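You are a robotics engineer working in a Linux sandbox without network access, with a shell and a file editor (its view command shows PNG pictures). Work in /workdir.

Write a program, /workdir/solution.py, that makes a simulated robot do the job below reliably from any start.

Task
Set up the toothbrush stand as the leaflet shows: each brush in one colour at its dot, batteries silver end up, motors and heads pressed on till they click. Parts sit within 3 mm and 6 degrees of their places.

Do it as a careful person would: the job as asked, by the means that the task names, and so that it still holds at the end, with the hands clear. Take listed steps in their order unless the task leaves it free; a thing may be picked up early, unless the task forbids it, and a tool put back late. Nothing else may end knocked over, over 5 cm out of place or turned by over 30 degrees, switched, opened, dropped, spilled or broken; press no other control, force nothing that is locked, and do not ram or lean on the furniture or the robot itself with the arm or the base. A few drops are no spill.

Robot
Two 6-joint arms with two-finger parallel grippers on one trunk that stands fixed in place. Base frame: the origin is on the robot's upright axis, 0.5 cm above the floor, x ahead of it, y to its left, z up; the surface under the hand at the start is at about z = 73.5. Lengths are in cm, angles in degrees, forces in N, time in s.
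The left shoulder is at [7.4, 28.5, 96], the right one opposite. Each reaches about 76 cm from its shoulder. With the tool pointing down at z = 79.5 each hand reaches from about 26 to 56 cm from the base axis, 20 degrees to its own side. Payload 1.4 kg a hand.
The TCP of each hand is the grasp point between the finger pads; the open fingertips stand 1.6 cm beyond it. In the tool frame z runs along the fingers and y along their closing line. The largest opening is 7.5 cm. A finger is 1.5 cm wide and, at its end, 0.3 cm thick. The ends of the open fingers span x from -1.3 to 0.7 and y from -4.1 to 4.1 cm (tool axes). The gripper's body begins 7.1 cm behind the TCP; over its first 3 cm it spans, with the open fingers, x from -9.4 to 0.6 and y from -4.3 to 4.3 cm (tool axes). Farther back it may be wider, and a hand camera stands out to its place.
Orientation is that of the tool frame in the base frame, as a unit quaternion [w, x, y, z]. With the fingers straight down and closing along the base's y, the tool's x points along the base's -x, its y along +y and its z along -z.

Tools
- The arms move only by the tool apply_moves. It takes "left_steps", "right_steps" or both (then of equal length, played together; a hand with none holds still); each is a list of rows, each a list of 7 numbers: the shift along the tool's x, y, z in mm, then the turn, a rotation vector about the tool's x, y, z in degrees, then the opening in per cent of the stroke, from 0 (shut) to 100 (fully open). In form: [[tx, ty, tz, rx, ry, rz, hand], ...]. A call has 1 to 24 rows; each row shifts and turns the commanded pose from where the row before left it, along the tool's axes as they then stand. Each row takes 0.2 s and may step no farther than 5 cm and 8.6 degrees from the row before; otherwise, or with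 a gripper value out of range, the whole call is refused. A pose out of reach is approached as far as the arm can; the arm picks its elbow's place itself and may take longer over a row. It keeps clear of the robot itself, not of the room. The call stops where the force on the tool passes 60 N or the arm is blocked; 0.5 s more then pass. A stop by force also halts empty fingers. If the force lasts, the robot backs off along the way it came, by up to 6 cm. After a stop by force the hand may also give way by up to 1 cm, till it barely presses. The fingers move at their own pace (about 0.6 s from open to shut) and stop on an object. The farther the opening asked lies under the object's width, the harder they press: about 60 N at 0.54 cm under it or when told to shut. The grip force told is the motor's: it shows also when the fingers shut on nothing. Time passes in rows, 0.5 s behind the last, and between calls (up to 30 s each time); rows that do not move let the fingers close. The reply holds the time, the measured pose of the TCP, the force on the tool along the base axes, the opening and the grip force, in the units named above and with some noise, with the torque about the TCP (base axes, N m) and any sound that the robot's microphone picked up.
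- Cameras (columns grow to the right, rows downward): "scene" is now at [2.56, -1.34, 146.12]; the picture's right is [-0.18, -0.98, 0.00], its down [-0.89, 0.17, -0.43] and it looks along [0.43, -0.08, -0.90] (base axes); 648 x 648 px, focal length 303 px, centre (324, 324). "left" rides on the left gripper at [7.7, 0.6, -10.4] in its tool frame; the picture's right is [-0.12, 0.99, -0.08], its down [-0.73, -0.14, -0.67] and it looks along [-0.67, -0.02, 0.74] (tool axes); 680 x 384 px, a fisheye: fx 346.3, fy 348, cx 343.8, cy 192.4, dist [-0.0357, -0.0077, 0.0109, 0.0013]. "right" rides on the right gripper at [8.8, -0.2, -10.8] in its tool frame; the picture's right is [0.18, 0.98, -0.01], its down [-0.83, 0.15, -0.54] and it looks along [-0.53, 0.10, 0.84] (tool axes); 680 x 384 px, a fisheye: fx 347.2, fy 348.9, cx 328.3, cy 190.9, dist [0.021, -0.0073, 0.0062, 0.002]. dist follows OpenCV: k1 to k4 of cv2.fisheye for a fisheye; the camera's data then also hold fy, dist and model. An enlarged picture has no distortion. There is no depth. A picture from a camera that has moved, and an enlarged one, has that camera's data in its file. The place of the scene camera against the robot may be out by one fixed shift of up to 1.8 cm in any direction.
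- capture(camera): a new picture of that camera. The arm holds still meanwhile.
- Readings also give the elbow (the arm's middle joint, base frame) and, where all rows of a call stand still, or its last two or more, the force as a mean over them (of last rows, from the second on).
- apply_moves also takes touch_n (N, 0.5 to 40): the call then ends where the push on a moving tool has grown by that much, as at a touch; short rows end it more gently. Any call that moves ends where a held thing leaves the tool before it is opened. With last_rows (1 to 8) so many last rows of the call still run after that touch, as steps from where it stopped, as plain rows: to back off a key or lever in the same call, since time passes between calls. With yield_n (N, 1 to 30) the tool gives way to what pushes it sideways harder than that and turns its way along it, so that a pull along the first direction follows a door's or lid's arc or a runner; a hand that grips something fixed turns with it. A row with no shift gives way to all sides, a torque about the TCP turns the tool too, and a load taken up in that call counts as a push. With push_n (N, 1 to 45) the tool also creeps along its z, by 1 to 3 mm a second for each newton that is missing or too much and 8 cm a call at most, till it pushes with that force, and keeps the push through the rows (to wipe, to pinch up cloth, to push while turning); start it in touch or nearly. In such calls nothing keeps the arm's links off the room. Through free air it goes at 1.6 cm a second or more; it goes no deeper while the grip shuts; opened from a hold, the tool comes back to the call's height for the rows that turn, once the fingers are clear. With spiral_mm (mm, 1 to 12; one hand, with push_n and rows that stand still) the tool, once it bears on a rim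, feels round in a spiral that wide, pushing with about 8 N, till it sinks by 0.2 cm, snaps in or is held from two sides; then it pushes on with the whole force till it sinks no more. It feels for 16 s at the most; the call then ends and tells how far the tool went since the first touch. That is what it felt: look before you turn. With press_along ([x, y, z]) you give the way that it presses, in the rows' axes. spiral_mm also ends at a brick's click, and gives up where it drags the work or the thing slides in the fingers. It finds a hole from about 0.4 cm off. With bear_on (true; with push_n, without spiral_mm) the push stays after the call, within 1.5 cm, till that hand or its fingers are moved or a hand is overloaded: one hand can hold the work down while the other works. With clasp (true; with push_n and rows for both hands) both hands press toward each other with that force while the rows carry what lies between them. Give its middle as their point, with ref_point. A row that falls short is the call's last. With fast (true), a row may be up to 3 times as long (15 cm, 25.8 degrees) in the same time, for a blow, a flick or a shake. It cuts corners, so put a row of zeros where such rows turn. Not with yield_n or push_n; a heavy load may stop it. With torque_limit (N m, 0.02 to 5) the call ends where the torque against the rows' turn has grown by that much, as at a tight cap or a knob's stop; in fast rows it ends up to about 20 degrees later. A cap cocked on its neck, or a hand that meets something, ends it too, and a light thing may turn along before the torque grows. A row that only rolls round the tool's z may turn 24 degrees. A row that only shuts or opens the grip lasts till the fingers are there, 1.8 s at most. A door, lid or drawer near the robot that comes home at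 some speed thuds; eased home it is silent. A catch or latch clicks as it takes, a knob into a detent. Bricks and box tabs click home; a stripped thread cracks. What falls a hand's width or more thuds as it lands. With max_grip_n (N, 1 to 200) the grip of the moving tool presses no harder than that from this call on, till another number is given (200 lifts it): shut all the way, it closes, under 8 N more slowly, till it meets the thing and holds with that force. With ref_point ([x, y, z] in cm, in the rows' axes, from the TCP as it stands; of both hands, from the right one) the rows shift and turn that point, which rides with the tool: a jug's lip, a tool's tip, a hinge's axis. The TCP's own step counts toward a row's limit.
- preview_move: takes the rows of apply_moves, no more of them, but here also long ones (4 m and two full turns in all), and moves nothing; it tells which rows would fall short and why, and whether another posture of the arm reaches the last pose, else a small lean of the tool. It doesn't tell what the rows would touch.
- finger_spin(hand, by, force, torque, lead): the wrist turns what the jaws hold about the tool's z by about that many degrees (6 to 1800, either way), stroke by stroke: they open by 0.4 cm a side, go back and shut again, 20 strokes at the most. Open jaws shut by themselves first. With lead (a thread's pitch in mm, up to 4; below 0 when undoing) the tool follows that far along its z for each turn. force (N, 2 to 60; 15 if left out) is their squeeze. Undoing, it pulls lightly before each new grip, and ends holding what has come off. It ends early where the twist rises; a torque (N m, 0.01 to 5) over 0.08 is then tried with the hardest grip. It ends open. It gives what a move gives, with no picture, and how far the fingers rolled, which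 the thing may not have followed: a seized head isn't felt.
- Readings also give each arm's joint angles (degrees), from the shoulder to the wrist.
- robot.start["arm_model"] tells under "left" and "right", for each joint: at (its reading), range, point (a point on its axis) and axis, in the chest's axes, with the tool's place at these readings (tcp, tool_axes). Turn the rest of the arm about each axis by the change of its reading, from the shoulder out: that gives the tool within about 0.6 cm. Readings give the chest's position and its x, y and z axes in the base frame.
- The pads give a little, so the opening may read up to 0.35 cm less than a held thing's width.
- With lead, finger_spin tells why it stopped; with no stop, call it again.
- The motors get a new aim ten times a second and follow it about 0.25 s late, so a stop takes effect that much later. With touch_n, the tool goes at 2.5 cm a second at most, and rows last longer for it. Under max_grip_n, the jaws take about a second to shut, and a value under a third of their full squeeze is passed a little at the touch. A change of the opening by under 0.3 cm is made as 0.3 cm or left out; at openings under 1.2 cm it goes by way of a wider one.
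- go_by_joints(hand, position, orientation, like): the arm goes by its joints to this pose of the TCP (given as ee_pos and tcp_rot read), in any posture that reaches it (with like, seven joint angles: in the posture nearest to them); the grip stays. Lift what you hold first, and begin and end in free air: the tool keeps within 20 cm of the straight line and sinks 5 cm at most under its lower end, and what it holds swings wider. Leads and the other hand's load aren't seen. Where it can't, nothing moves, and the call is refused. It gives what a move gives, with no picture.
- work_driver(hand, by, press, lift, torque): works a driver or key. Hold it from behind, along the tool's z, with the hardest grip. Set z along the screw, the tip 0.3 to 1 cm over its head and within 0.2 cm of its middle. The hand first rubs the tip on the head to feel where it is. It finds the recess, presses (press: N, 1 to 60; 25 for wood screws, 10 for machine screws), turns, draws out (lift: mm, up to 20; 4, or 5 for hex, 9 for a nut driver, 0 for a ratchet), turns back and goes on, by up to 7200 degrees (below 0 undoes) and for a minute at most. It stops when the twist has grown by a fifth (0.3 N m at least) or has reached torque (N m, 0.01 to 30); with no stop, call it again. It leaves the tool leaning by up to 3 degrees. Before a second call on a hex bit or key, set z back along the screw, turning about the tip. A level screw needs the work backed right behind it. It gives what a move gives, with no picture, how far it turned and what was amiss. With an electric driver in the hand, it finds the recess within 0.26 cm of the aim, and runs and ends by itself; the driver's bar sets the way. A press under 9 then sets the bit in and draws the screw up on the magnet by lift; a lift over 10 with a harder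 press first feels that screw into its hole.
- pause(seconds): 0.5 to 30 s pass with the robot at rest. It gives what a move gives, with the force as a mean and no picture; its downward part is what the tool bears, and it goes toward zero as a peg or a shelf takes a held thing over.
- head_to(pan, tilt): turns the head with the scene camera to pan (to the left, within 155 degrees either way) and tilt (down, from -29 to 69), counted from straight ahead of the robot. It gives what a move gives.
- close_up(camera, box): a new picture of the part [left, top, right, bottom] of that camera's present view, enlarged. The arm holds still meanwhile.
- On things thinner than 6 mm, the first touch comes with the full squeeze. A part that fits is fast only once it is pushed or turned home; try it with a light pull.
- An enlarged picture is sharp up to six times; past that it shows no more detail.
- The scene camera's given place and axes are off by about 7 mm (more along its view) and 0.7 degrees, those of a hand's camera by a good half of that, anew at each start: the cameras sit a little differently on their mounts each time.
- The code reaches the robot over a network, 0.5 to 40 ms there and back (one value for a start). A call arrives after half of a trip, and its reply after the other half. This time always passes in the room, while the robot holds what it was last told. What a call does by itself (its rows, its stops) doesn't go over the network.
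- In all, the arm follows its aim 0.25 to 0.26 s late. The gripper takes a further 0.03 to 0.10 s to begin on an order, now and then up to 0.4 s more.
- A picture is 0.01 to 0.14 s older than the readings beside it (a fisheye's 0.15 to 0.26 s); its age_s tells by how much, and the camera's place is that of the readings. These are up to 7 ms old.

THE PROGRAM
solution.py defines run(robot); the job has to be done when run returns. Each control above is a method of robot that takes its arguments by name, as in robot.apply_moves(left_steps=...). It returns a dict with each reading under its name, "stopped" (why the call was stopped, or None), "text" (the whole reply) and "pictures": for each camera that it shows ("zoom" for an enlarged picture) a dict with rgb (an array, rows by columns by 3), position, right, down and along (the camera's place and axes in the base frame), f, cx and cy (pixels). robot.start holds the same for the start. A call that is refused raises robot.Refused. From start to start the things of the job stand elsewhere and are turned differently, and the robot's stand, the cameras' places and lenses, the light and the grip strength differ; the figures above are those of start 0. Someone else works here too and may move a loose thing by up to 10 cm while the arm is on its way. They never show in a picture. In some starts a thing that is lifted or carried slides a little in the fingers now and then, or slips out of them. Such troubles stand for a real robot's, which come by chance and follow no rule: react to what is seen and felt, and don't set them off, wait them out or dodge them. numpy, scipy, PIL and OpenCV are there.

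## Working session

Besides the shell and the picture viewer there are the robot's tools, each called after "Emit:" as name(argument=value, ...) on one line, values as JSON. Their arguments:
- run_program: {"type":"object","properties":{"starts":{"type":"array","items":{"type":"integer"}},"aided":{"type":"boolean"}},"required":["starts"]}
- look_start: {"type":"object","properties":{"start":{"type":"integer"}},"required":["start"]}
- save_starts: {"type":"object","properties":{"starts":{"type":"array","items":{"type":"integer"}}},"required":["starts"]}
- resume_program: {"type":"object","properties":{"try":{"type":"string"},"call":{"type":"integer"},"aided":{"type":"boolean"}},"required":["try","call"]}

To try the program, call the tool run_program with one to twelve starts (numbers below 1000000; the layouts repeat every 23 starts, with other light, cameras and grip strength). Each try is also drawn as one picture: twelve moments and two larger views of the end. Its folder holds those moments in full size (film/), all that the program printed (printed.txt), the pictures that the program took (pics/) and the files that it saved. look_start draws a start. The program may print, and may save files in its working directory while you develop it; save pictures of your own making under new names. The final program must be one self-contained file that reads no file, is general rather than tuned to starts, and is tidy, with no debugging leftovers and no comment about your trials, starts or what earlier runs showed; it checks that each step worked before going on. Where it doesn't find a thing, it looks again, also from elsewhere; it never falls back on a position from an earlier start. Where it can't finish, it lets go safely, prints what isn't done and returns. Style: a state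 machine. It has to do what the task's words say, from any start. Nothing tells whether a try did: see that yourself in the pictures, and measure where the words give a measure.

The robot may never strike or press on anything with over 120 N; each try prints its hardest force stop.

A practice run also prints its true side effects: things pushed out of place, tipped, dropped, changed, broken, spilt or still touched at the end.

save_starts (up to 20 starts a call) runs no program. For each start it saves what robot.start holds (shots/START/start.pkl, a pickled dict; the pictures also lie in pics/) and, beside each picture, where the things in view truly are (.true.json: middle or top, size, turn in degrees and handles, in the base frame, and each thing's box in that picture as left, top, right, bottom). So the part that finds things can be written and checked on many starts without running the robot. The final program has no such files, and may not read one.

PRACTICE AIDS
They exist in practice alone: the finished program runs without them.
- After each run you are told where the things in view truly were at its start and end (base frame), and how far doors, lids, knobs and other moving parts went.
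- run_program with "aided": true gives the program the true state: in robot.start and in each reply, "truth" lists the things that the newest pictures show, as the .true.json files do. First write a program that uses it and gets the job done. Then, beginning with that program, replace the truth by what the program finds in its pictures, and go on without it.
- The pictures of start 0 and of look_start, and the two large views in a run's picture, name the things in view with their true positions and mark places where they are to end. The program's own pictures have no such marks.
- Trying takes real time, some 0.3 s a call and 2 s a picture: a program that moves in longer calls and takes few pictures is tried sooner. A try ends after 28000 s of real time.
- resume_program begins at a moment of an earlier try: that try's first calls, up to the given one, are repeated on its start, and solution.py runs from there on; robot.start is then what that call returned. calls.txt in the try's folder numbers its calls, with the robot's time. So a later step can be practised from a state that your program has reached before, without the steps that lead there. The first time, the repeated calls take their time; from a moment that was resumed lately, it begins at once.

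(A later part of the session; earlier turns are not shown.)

View /workdir/dev/lay.png

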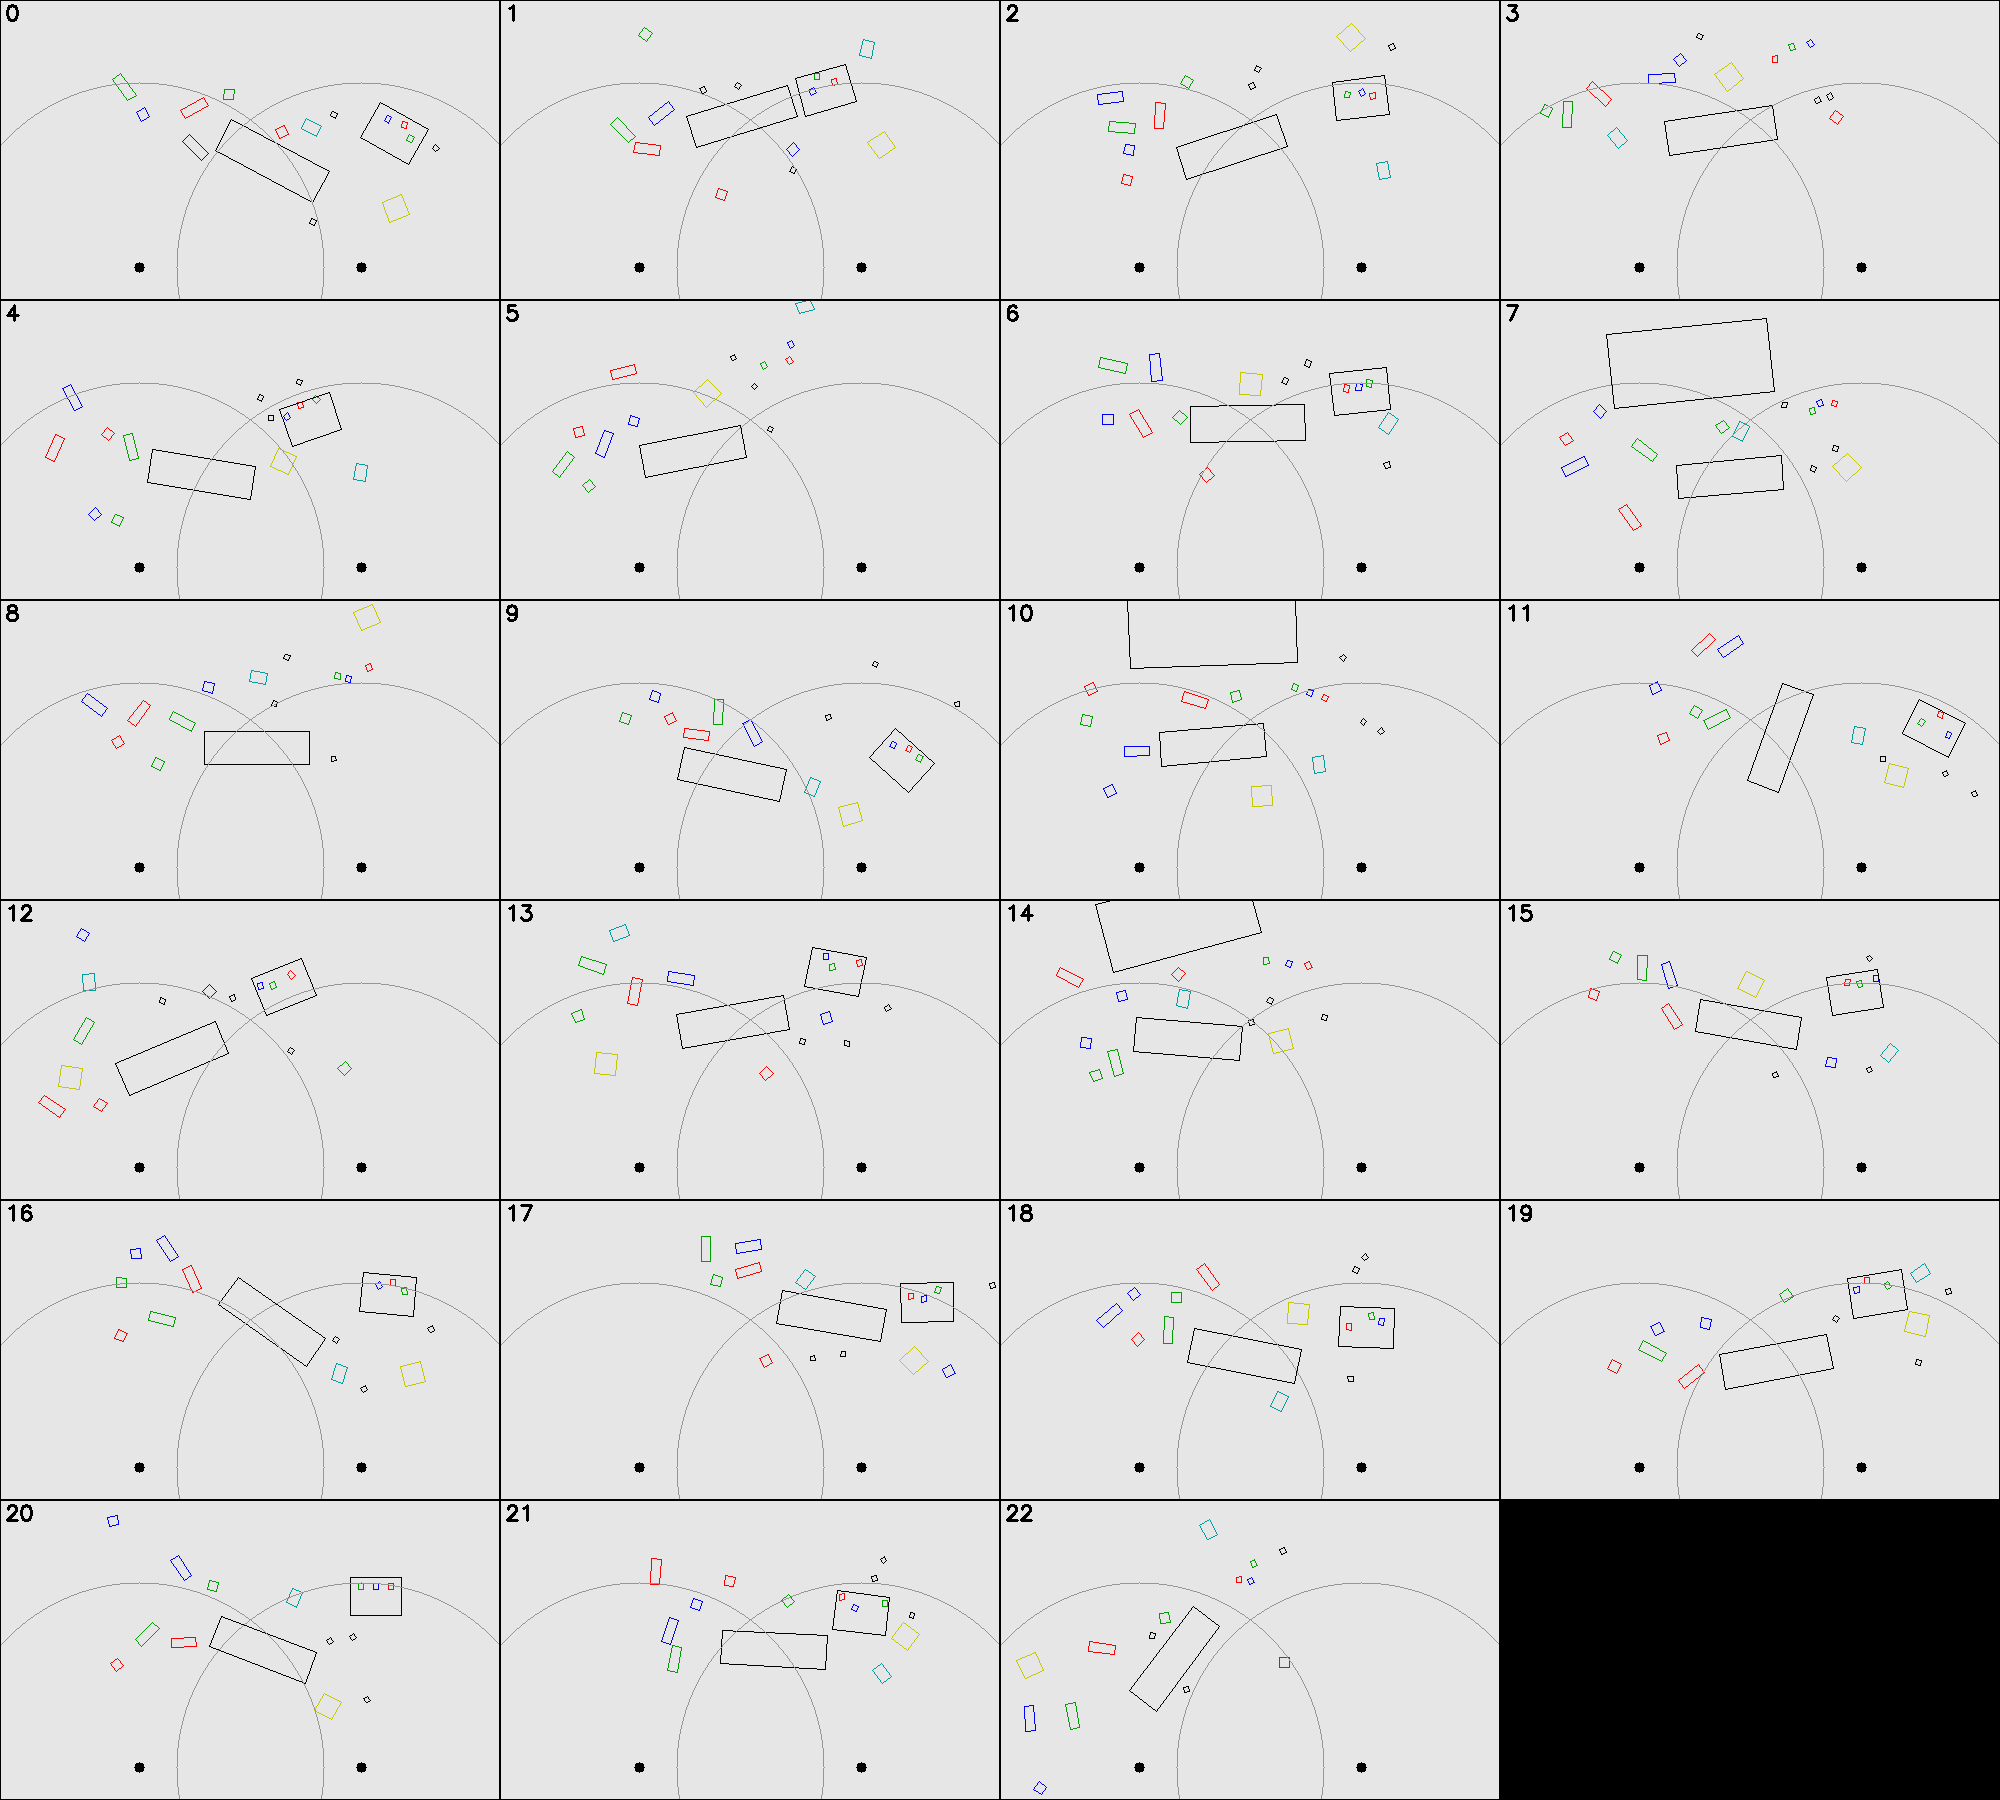

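View /workdir/dev/a.png

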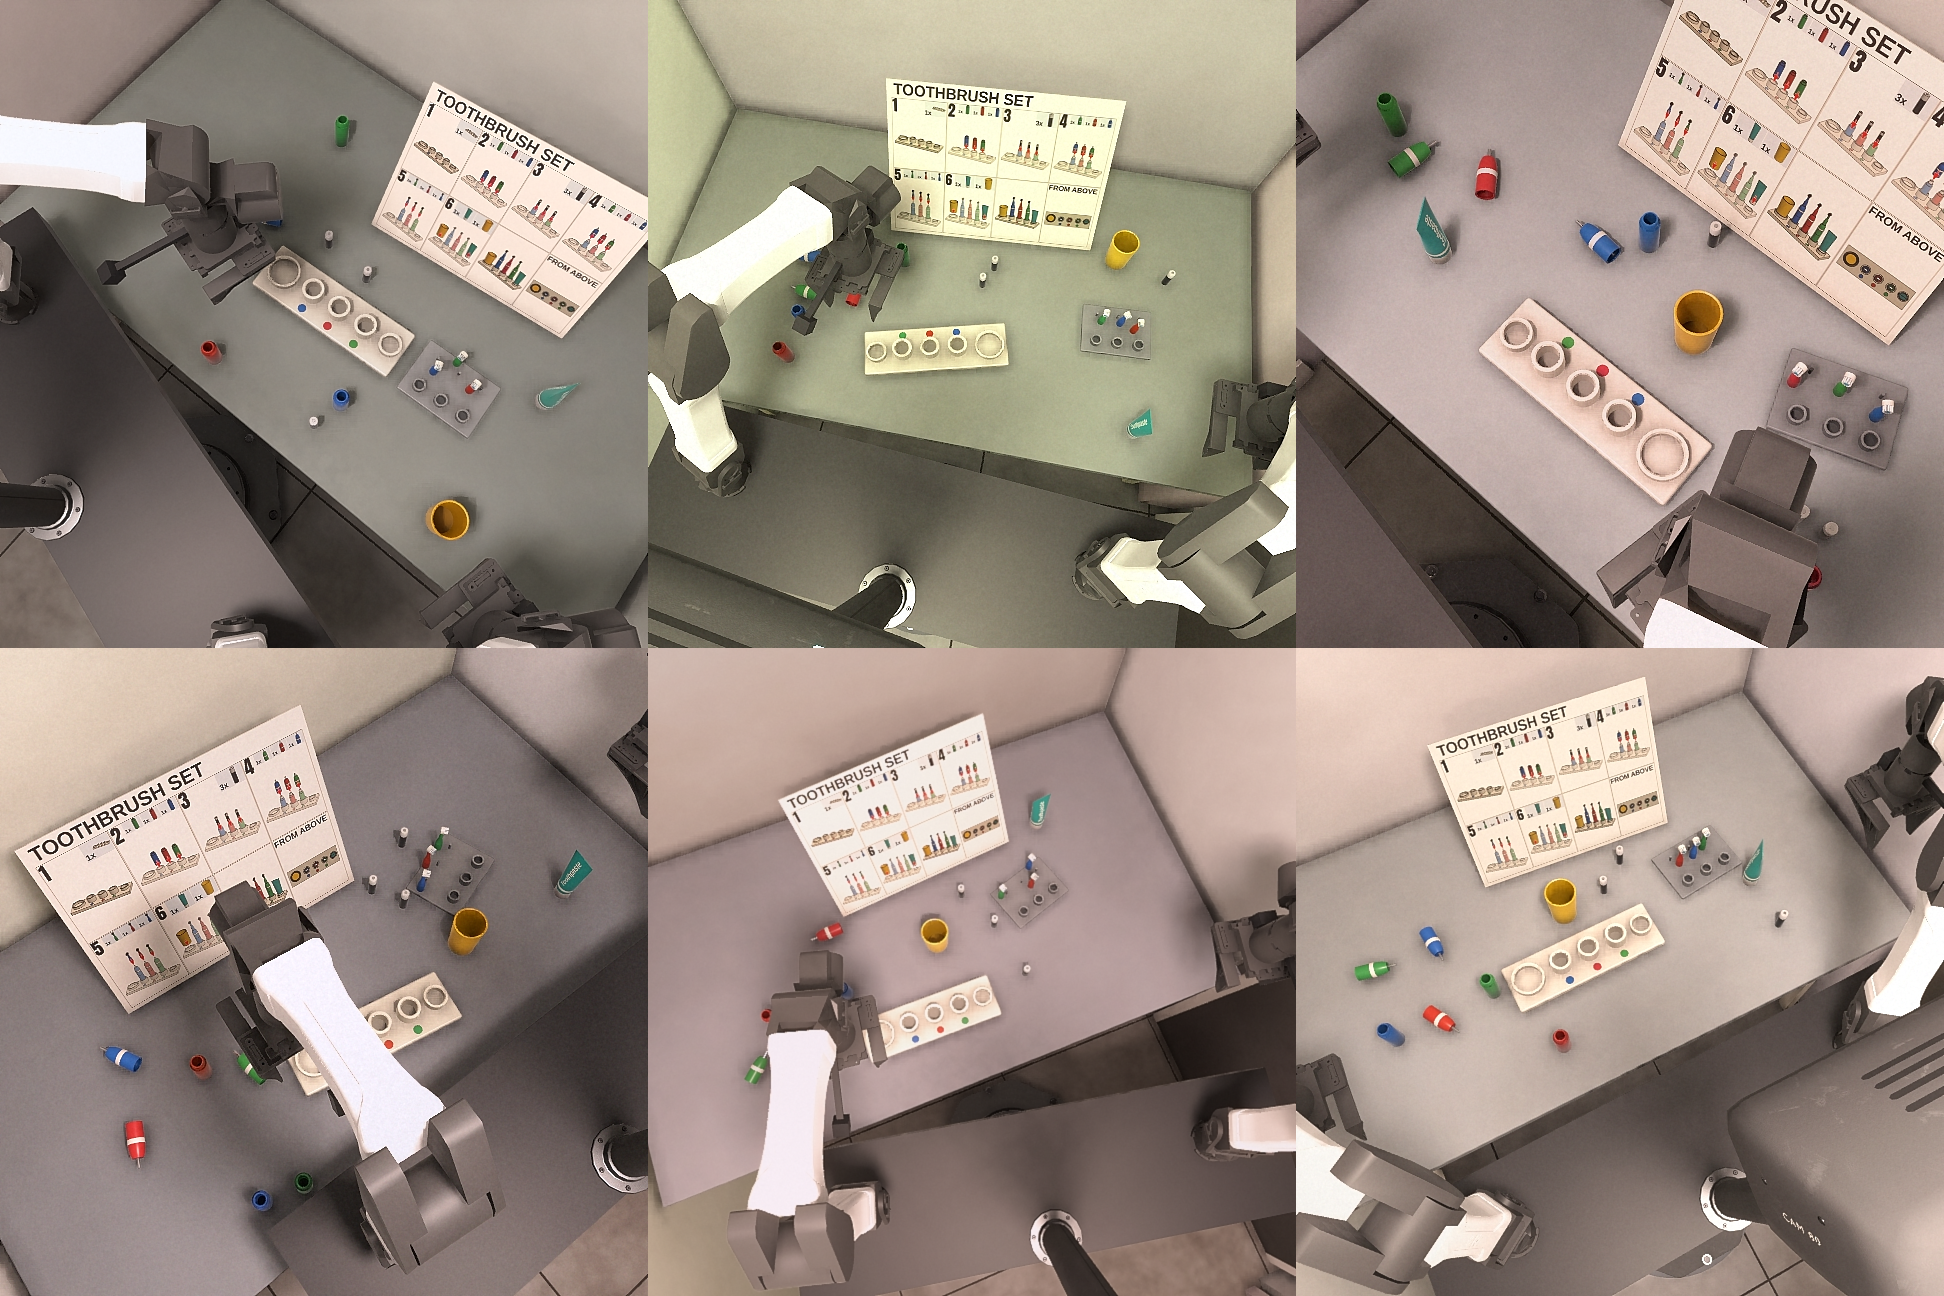

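```bash
cd /workdir; cat > solution.py <<'E'
import numpy as np, cv2, pickle
def run(robot):
    print([a for a in dir(robot) if not a.startswith('_')])
    boxes={'leaf':[230,60,490,270],'l1':[238,90,358,180],'l2':[350,95,480,190],'l3':[238,160,358,245],'l4':[340,165,465,255],
           'stand':[205,290,375,410],'hold':[420,280,520,380],'bat':[300,230,380,310],'tube':[450,380,530,460],'cup':[450,220,540,310]}
    for k,b in boxes.items():
        r=robot.close_up(camera='scene',box=b)
        p=r['pictures']['zoom']
        print(k,r['text'][:300],{a:(v if a!='rgb' else v.shape) for a,v in p.items()})
        cv2.imwrite(f'z_{k}.png',p['rgb'][:,:,::-1])
E
```

```text
(no output)
```

Emit:
run_program(starts=[2])

```text
start 2: the program ran to its end; ended at 0 s after 10 calls; force stops 0; side effects: none; picture: runs/003_start2/film.png
truly, at the start (base frame, cm): toothbrush stand middle [38.7, 4.9, 75.1], turned 108.0 degrees; blue brush handle middle [37.9, 32.6, 76.5], turned -8.0 degrees; battery middle [59.7, -2.1, 75.5], turned 151.0 degrees; red brush handle middle [29.8, 33.3, 76.5], turned 78.0 degrees; battery middle [55.2, -0.6, 75.5], turned -161.0 degrees; green brush handle middle [56.2, 17.0, 76.5], turned -124.0 degrees; battery middle [65.6, -38.4, 75.5], turned 23.0 degrees; yellow rinsing beaker middle [68.3, -27.3, 77.2], turned 132.0 degrees; teal toothpaste tube middle [32.3, -36.1, 78.6], turned -167.0 degrees; blue brush motor middle [51.9, 37.7, 74.3], turned 97.0 degrees; blue brush head middle [53.3, -30.3, 76.9], turned -54.0 degrees; red brush motor middle [47.1, 24.4, 74.3], turned -3.0 degrees; red brush head middle [52.4, -33.2, 76.9], turned -83.0 degrees; green brush motor middle [43.9, 34.6, 74.3], turned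 85.0 degrees; green brush head middle [52.8, -26.3, 76.9], turned -98.0 degrees; spares holder middle [51.8, -29.9, 74.1], turned -83.0 degrees
truly, at the end (base frame, cm): toothbrush stand middle [38.7, 4.9, 75.1], turned 108.0 degrees; blue brush handle middle [37.9, 32.6, 76.5], turned -8.0 degrees; battery middle [59.7, -2.1, 75.5], turned 151.0 degrees; red brush handle middle [29.8, 33.3, 76.5], turned 78.0 degrees; battery middle [55.2, -0.6, 75.5], turned -161.0 degrees; green brush handle middle [56.2, 17.0, 76.5], turned -124.0 degrees; battery middle [65.6, -38.4, 75.5], turned 23.0 degrees; yellow rinsing beaker middle [68.3, -27.3, 77.2], turned 132.0 degrees; teal toothpaste tube middle [32.3, -36.1, 78.6], turned -167.0 degrees; blue brush motor middle [51.9, 37.7, 74.3], turned 97.0 degrees; blue brush head middle [53.3, -30.3, 76.9], turned -54.0 degrees; red brush motor middle [47.1, 24.4, 74.3], turned -3.0 degrees; red brush head middle [52.4, -33.2, 76.9], turned -83.0 degrees; green brush motor middle [43.9, 34.6, 74.3], turned 85.0 degrees; green brush head middle [52.8, -26.3, 76.9], turned -98.0 degrees; spares holder middle [51.8, -29.9, 74.1], turned -83.0 degrees
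ge_s': 0.028, 'rgb': (648, 648, 3)}
l2 4.98 times; it has an f, cx and cy of its own {'position': array([  8.12,  -8.73, 176.81]), 'right': array([ 0.248 , -0.9688,  0.    ]), 'down': array([-0.9063, -0.232 , -0.3531]), 'along': array([ 0.3421,  0.0876, -0.9356]), 'f': 2630.0, 'cx': -129.6, 'cy': 1228.7, 'age_s': 0.025, 'rgb': (648, 648, 3)}
l3 5.40 times; it has an f, cx and cy of its own {'position': array([  8.12,  -8.73, 176.81]), 'right': array([ 0.248 , -0.9688,  0.    ]), 'down': array([-0.9063, -0.232 , -0.3531]), 'along': array([ 0.3421,  0.0876, -0.9356]), 'f': 2849.2, 'cx': 464.4, 'cy': 980.1, 'age_s': 0.031, 'rgb': (648, 648, 3)}
l4 5.18 times; it has an f, cx and cy of its own {'position': array([  8.12,  -8.73, 176.81]), 'right': array([ 0.248 , -0.9688,  0.    ]), 'down': array([-0.9063, -0.232 , -0.3531]), 'along': array([ 0.3421,  0.0876, -0.9356]), 'f': 2735.2, 'cx': -82.9, 'cy': 915.0, 'age_s': 0.038, 'rgb': (648, 648, 3)}
stand 3.81 times; it has an f, cx and cy of its own {'position': array([  8.12,  -8.73, 176.81]), 'right': array([ 0.248 , -0.9688,  0.    ]), 'down': array([-0.9063, -0.232 , -0.3531]), 'along': array([ 0.3421,  0.0876, -0.9356]), 'f': 2011.2, 'cx': 453.6, 'cy': 224.9, 'age_s': 0.045, 'rgb': (648, 648, 3)}
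hold 6.48 times; it has an f, cx and cy of its own {'position': array([  8.12,  -8.73, 176.81]), 'right': array([ 0.248 , -0.9688,  0.    ]), 'down': array([-0.9063, -0.232 , -0.3531]), 'along': array([ 0.3421,  0.0876, -0.9356]), 'f': 3419.0, 'cx': -622.1, 'cy': 285.1, 'age_s': 0.051, 'rgb': (648, 648, 3)}
bat 8.10 times; it has an f, cx and cy of its own {'position': array([  8.12,  -8.73, 176.81]), 'right': array([ 0.248 , -0.9688,  0.    ]), 'down': array([-0.9063, -0.232 , -0.3531]), 'along': array([ 0.3421,  0.0876, -0.9356]), 'f': 4273.8, 'cx': 194.4, 'cy': 761.4, 'age_s': 0.048, 'rgb': (648, 648, 3)}
tube 8.10 times; it has an f, cx and cy of its own {'position': array([  8.12,  -8.73, 176.81]), 'right': array([ 0.248 , -0.9688,  0.    ]), 'down': array([-0.9063, -0.232 , -0.3531]), 'along': array([ 0.3421,  0.0876, -0.9356]), 'f': 4273.8, 'cx': -1020.6, 'cy': -453.6, 'age_s': 0.021, 'rgb': (648, 648, 3)}
cup 7.20 times; it has an f, cx and cy of its own {'position': array([  8.12,  -8.73, 176.81]), 'right': array([ 0.248 , -0.9688,  0.    ]), 'down': array([-0.9063, -0.232 , -0.3531]), 'along': array([ 0.3421,  0.0876, -0.9356]), 'f': 3798.9, 'cx': -907.2, 'cy': 748.8, 'age_s': 0.028, 'rgb': (648, 648, 3)}
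```

```bash
cd /workdir; ls runs/003_start2 runs/003_start2/*/; head -c 600 runs/003_start2/printed.txt; cat runs/003_start2/calls.txt | head -3; cat > dev/mont.py <<'E'
import sys,cv2,numpy as np
def mont(files,out,cols=3,w=None):
    t=[cv2.imread(f) if isinstance(f,str) else f for f in files]
    if w: t=[cv2.resize(i,(w,int(i.shape[0]*w/i.shape[1])),interpolation=cv2.INTER_AREA) for i in t]
    H=max(i.shape[0] for i in t);W=max(i.shape[1] for i in t)
    t=[cv2.copyMakeBorder(i,0,H-i.shape[0],0,W-i.shape[1],0) for i in t]
    while len(t)%cols: t.append(t[0]*0)
    cv2.imwrite(out,np.vstack([np.hstack(t[i:i+cols]) for i in range(0,len(t),cols)]))
if __name__=='__main__':
    mont(sys.argv[3:],'/workdir/dev/a.png',int(sys.argv[1]),int(sys.argv[2]))
E
cd runs/003_start2; python3 ../../dev/mont.py 2 648 z_l1.png z_l2.png z_l3.png z_l4.png
```

```text
runs/003_start2:
calls.txt
film
film.png
pics
printed.txt
solution.py
z_bat.png
z_cup.png
z_hold.png
z_l1.png
z_l2.png
z_l3.png
z_l4.png
z_leaf.png
z_stand.png
z_tube.png

runs/003_start2/film/:
00_0s.png
01_0s.png
02_0s.png
03_0s.png
04_0s.png
05_0s.png
06_0s.png
07_0s.png
08_0s.png
09_0s.png
10_0s.png
11_0s.png

runs/003_start2/pics/:
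000_left.json
000_left.png
000_right.json
000_right.png
000_scene.json
000_scene.png
001_zoom.json
001_zoom.png
002_zoom.json
002_zoom.png
003_zoom.json
003_zoom.png
004_zoom.json
004_zoom.png
005_zoom.json
005_zoom.png
006_zoom.json
006_zoom.png
007_zoom.json
007_zoom.png
008_zoom.json
008_zoom.png
009_zoom.json
009_zoom.png
010_zoom.json
010_zoom.png
['Refused', 'start']
leaf 2.49 times; it has an f, cx and cy of its own {'position': array([  8.12,  -8.73, 176.81]), 'right': array([ 0.248 , -0.9688,  0.    ]), 'down': array([-0.9063, -0.232 , -0.3531]), 'along': array([ 0.3421,  0.0876, -0.9356]), 'f': 1315.0, 'cx': 234.3, 'cy': 720.3, 'age_s': 0.045, 'rgb': (648, 648, 3)}
l1 5.40 times; it has an f, cx and cy of its own {'position': array([  8.12,  -8.73, 176.81]), 'right': array([ 0.248 , -0.9688,  0.    ]), 'down': array([-0.9063, -0.232 , -0.3531]), 'along': array([ 0.3421,  0.0876, -0.9356]), 'f': 2849.2, 'cx': 464.4, 'cy': 1344.6, 'a1 0.0 s close_up
2 0.1 s close_up
3 0.1 s close_up
```

View /workdir/dev/a.png

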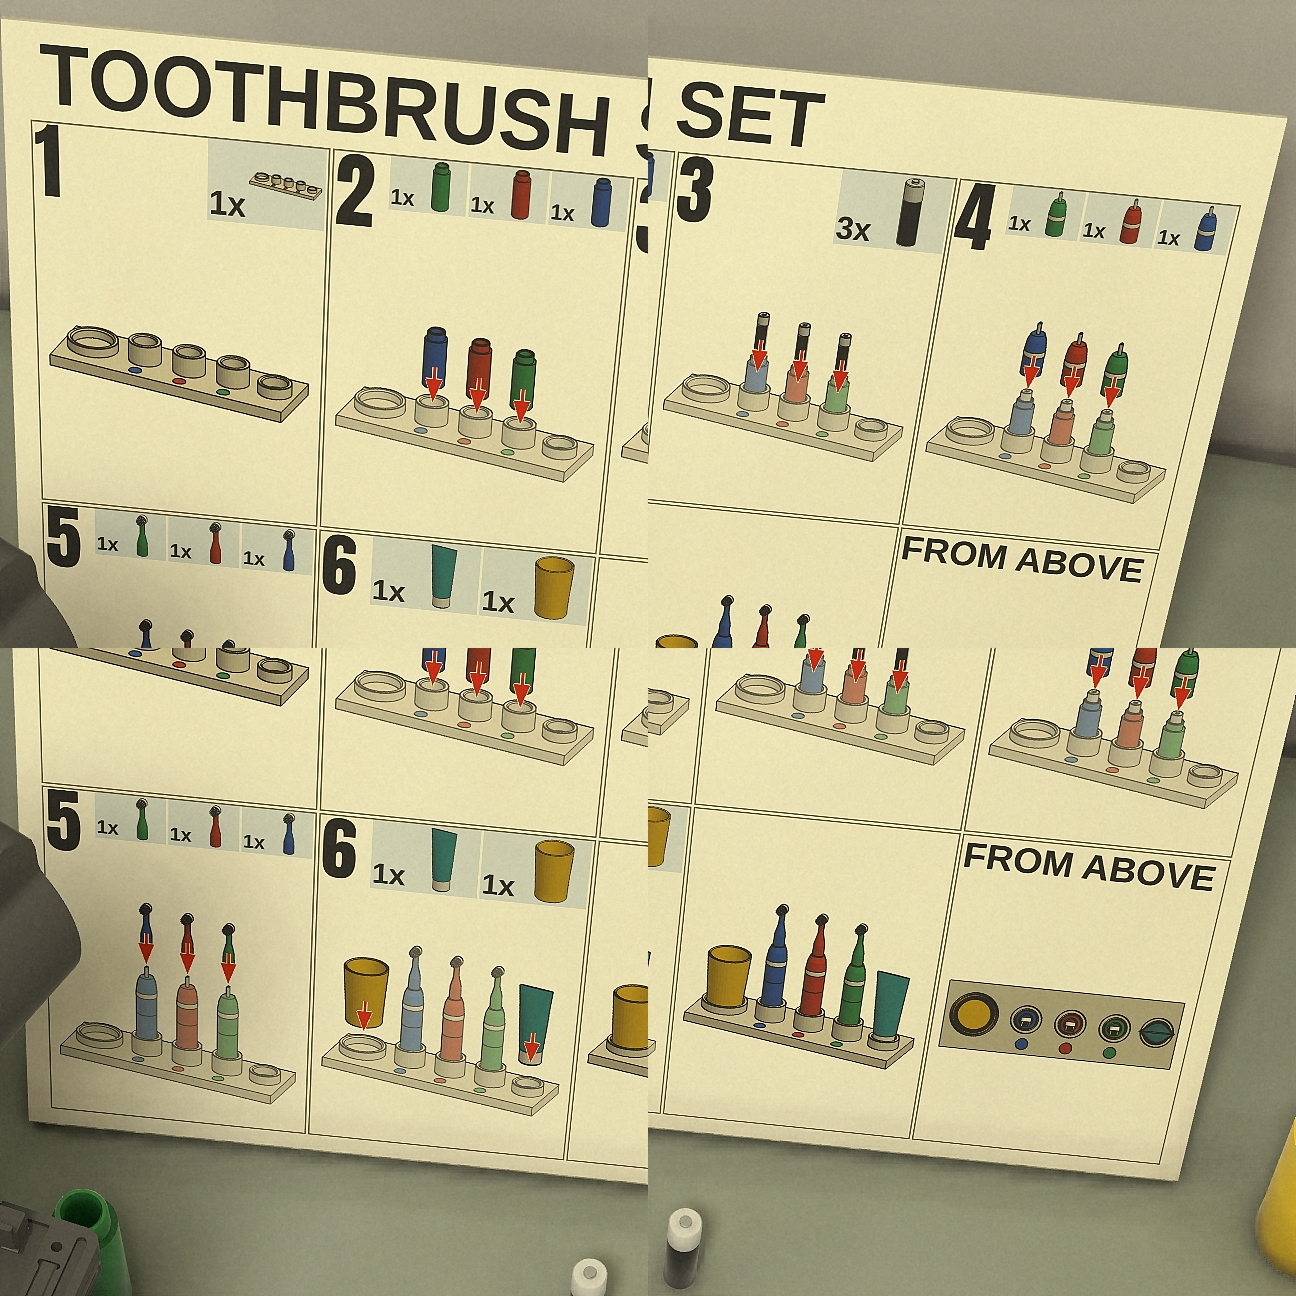

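```bash
cd /workdir/runs/003_start2; python3 -c "
import cv2
a=cv2.imread('z_l4.png')[300:450,280:560]
cv2.imwrite('z_top.png',cv2.resize(a,None,fx=2.3,fy=2.3,interpolation=cv2.INTER_CUBIC))"; python3 ../../dev/mont.py 3 560 z_stand.png z_hold.png z_bat.png z_tube.png z_cup.png z_top.png
```

```text
(no output)
```

View /workdir/dev/a.png

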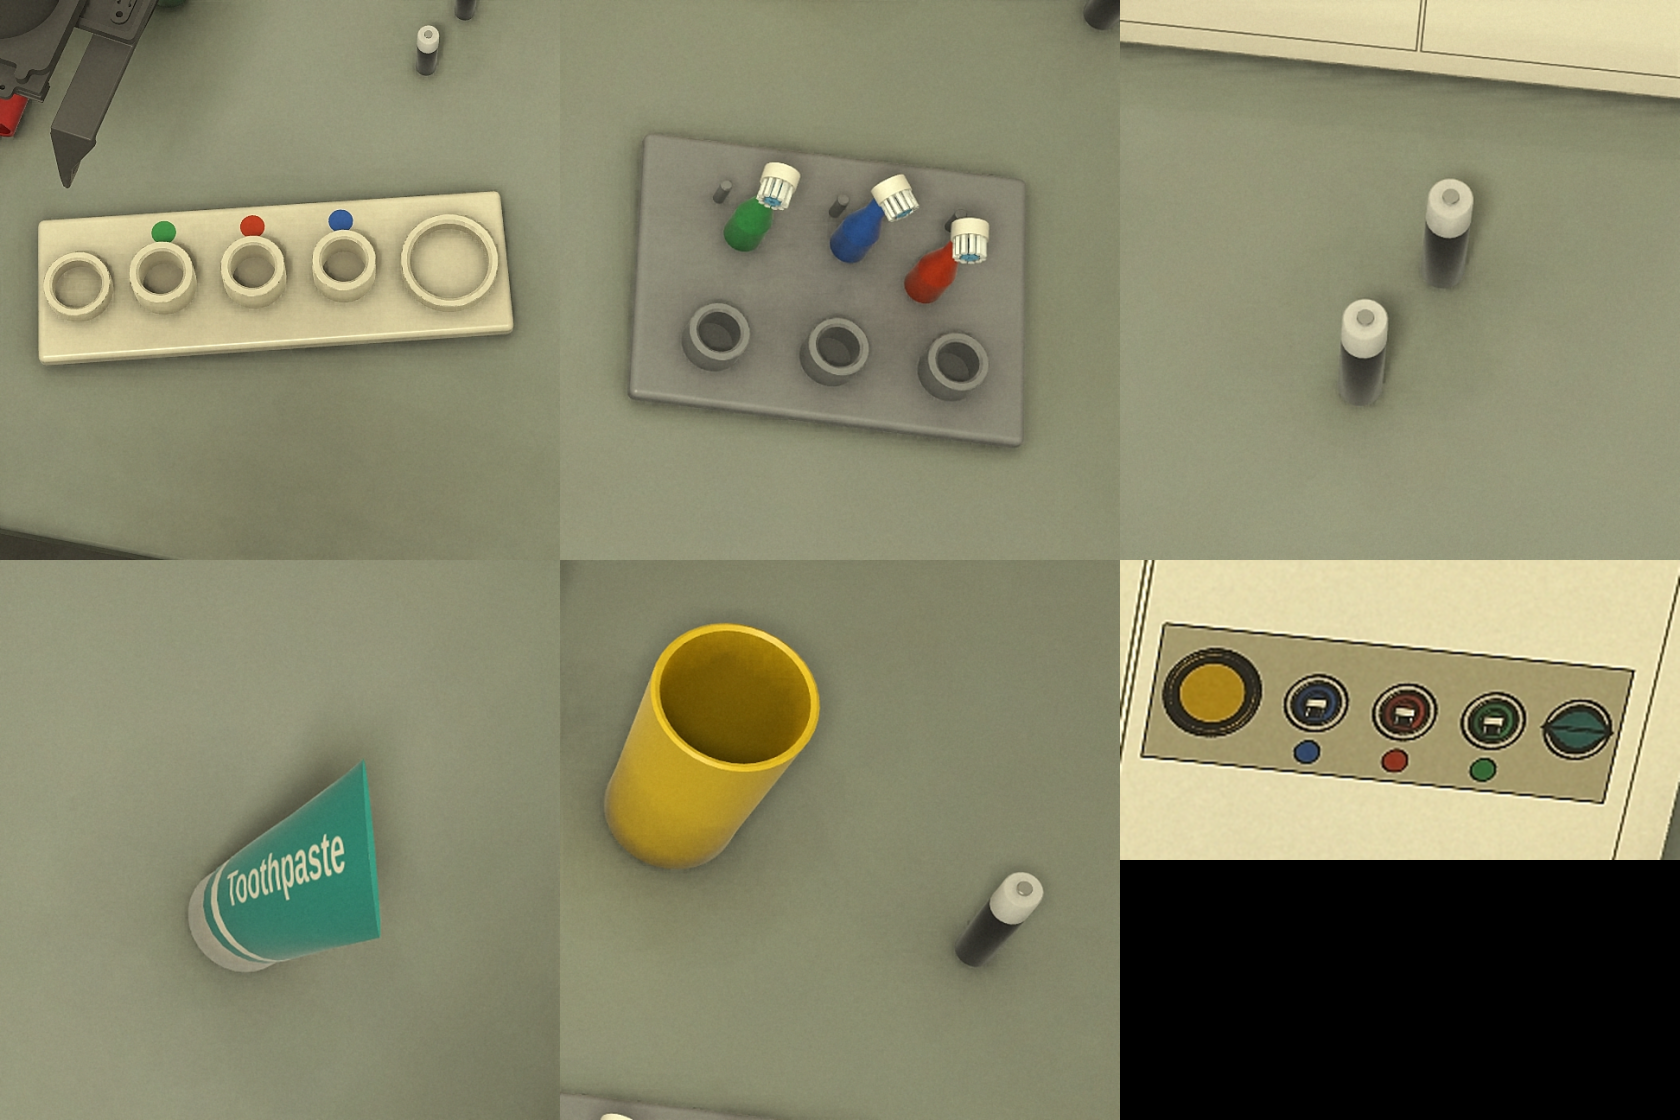

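Emit:
look_start(start=6)

```text
time_s: 0.0
left_ee_pos: [26.26, 45.8, 97.58]
left_tcp_rot: [-0.008, -0.007, 1.0, 0.003]
left_wrist_force: [0.4, 0.1, 1.0]
left_wrist_torque: [0.0, 0.0, 0.01]
left_opening: 7.49
left_grip_force: 0.1
left_joint angles: [-32.4, 5.1, 0.0, 100.3, 75.1, 90.8, -31.6]
left_elbow: [9.7, 32.29, 122.3]
right_ee_pos: [32.38, -52.44, 95.62]
right_tcp_rot: [0.007, 0.009, 1.0, -0.004]
right_wrist_force: [0.1, -0.7, 0.2]
right_wrist_torque: [0.0, 0.02, 0.01]
right_opening: 7.49
right_grip_force: 0.1
right_joint angles: [-36.2, 23.5, 0.0, 81.4, 74.2, 89.9, -35.3]
right_elbow: [16.08, -37.41, 120.19]
chest position: [-0.02, -0.01, 96.01]
chest axes: [[1.0, 0.0002, 0.0], [-0.0002, 1.0, 0.0], [0.0, 0.0, 1.0]]
pictures: runs/004_start6/pics/000_scene.png, runs/004_start6/pics/000_right.png, runs/004_start6/pics/000_left.png
```

View /workdir/runs/004_start6/pics/000_scene.png

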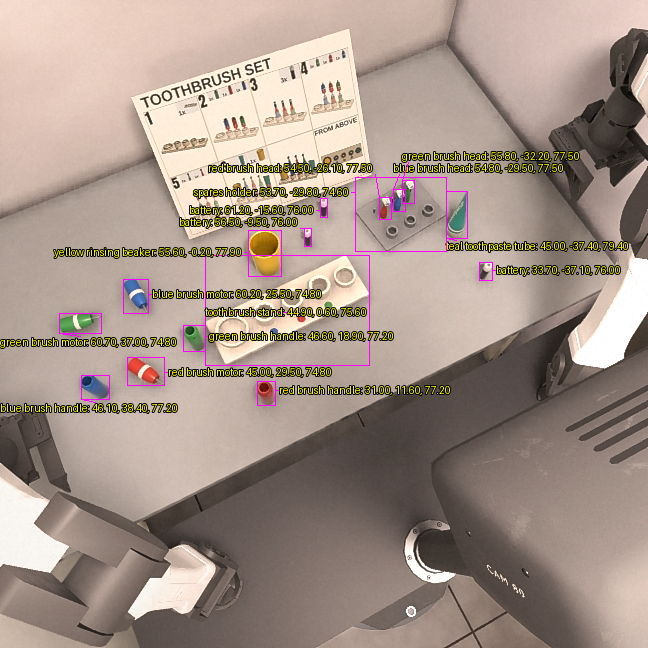

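```bash
cd /workdir; python3 dev/mont.py 4 430 $(for s in 7 8 9 10 11 12 13 14 15 16 17 18 19 20 21 22; do echo shots/$s/pics/000_scene.png; done); python3 -c "
import pickle,json
for s in range(23):
  d=pickle.load(open(f'shots/{s}/start.pkl','rb'))
  p=d['pictures']['scene']
  th={}
  for c in ('scene','left','right'):
    for t in json.load(open(f'shots/{s}/pics/000_{c}.true.json'))['things']: th[t['name']]=t
  st=th['toothbrush stand']
  print(s,p['position'],p['along'],p['f'],p.get('dist'),p['rgb'].shape[:2],'stand',st['yaw'],st['size'],st['foot_top_z'][0],[n for n in th if not any(w in n for w in('brush h','brush m','battery','tube','beaker','stand','spares'))])
"
```

```text
0 [  2.56  -1.34 146.12] [ 0.4259 -0.08   -0.9012] 302.7 None (648, 648) stand -118.0 [29.8, 9.4, 4.2] 73.5 []
1 [ 24.96 -24.37 175.59] [ 0.1731  0.2349 -0.9565] 606.0 None (648, 648) stand -73.0 [28.6, 9.0, 4.0] 74.5 []
2 [  8.12  -8.73 176.81] [ 0.3421  0.0876 -0.9356] 527.6 None (648, 648) stand 108.0 [28.6, 9.1, 4.0] 73.1 []
3 [ 27.42 -16.66 175.71] [ 0.2409  0.2682 -0.9327] 852.9 None (648, 648) stand 98.0 [29.4, 9.3, 4.1] 74.2 []
4 [ 11.38  37.89 176.88] [ 0.3027 -0.22   -0.9273] 657.5 None (648, 648) stand -99.0 [28.3, 9.0, 4.0] 73.0 []
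5 [ 21.1    9.47 182.84] [ 0.2294 -0.0426 -0.9724] 525.2 None (648, 648) stand -79.0 [27.9, 8.8, 3.9] 74.7 []
6 [  3.11  13.86 179.  ] [ 0.327  -0.1716 -0.9293] 580.5 None (648, 648) stand -89.0 [30.9, 9.8, 4.3] 73.4 []
7 [  3.86   1.62 147.31] [ 0.5537  0.106  -0.8259] 300.3 None (648, 648) stand -85.0 [28.5, 9.0, 4.0] 74.6 ['toothbrush leaflet']
8 [ 22.48 -28.39 183.16] [ 0.2596  0.3194 -0.9114] 603.1 None (648, 648) stand -90.0 [28.4, 9.0, 4.0] 74.1 ['bathroom door lever']
9 [  3.94  -1.02 147.3 ] [ 0.5584 -0.0663 -0.8269] 308.1 None (648, 648) stand -102.0 [28.2, 8.9, 3.9] 73.6 []
10 [ 16.98   2.67 178.28] [ 0.2631 -0.0316 -0.9643] 483.2 None (648, 648) stand -85.0 [28.3, 9.0, 4.0] 73.1 ['toothbrush leaflet']
11 [ 11.35  -5.7  188.99] [ 0.165  -0.1254 -0.9783] 502.4 None (648, 648) stand -20.0 [28.0, 8.9, 3.9] 74.8 []
12 [ 22.2   -7.49 175.98] [ 0.0615  0.2285 -0.9716] 609.2 None (648, 648) stand -67.0 [29.3, 9.3, 4.1] 73.1 []
13 [  9.49 -24.69 210.02] [ 0.2412  0.1865 -0.9524] 829.9 None (648, 648) stand -80.0 [29.5, 9.4, 4.1] 73.1 []
14 [ 23.63 -19.08 178.26] [ 0.1524  0.2154 -0.9645] 584.5 None (648, 648) stand -95.0 [28.9, 9.2, 4.1] 74.6 ['toothbrush leaflet']
15 [ 12.01 -20.53 176.4 ] [ 0.3552  0.2084 -0.9113] 746.5 None (648, 648) stand -100.0 [27.8, 8.8, 3.9] 73.0 []
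16 [ 13.23 -11.93 179.5 ] [ 0.2842  0.1569 -0.9458] 543.3 None (648, 648) stand -125.0 [28.9, 9.2, 4.1] 73.1 []
17 [ 17.78 -34.61 187.19] [ 0.2436  0.1249 -0.9618] 478.4 None (648, 648) stand -100.0 [28.4, 9.0, 4.0] 73.7 []
18 [ 23.92  20.62 178.55] [ 0.2196 -0.1452 -0.9647] 587.4 None (648, 648) stand -101.0 [29.4, 9.3, 4.1] 73.7 []
19 [  2.52  -0.76 146.01] [ 0.4184 -0.0442 -0.9072] 243.0 None (648, 648) stand -79.0 [29.6, 9.4, 4.1] 73.3 []
20 [ 22.22  27.06 181.77] [ 0.2093 -0.2116 -0.9547] 643.9 None (648, 648) stand 69.0 [27.7, 8.8, 3.9] 73.7 []
21 [ 19.44  15.45 173.87] [ 0.255  -0.3033 -0.9181] 680.5 None (648, 648) stand -93.0 [28.4, 9.0, 4.0] 74.7 []
22 [  3.18  10.98 188.66] [ 0.2956  0.0239 -0.955 ] 494.8 None (648, 648) stand -37.0 [28.7, 9.1, 4.0] 73.4 ['bathroom door lever']
```

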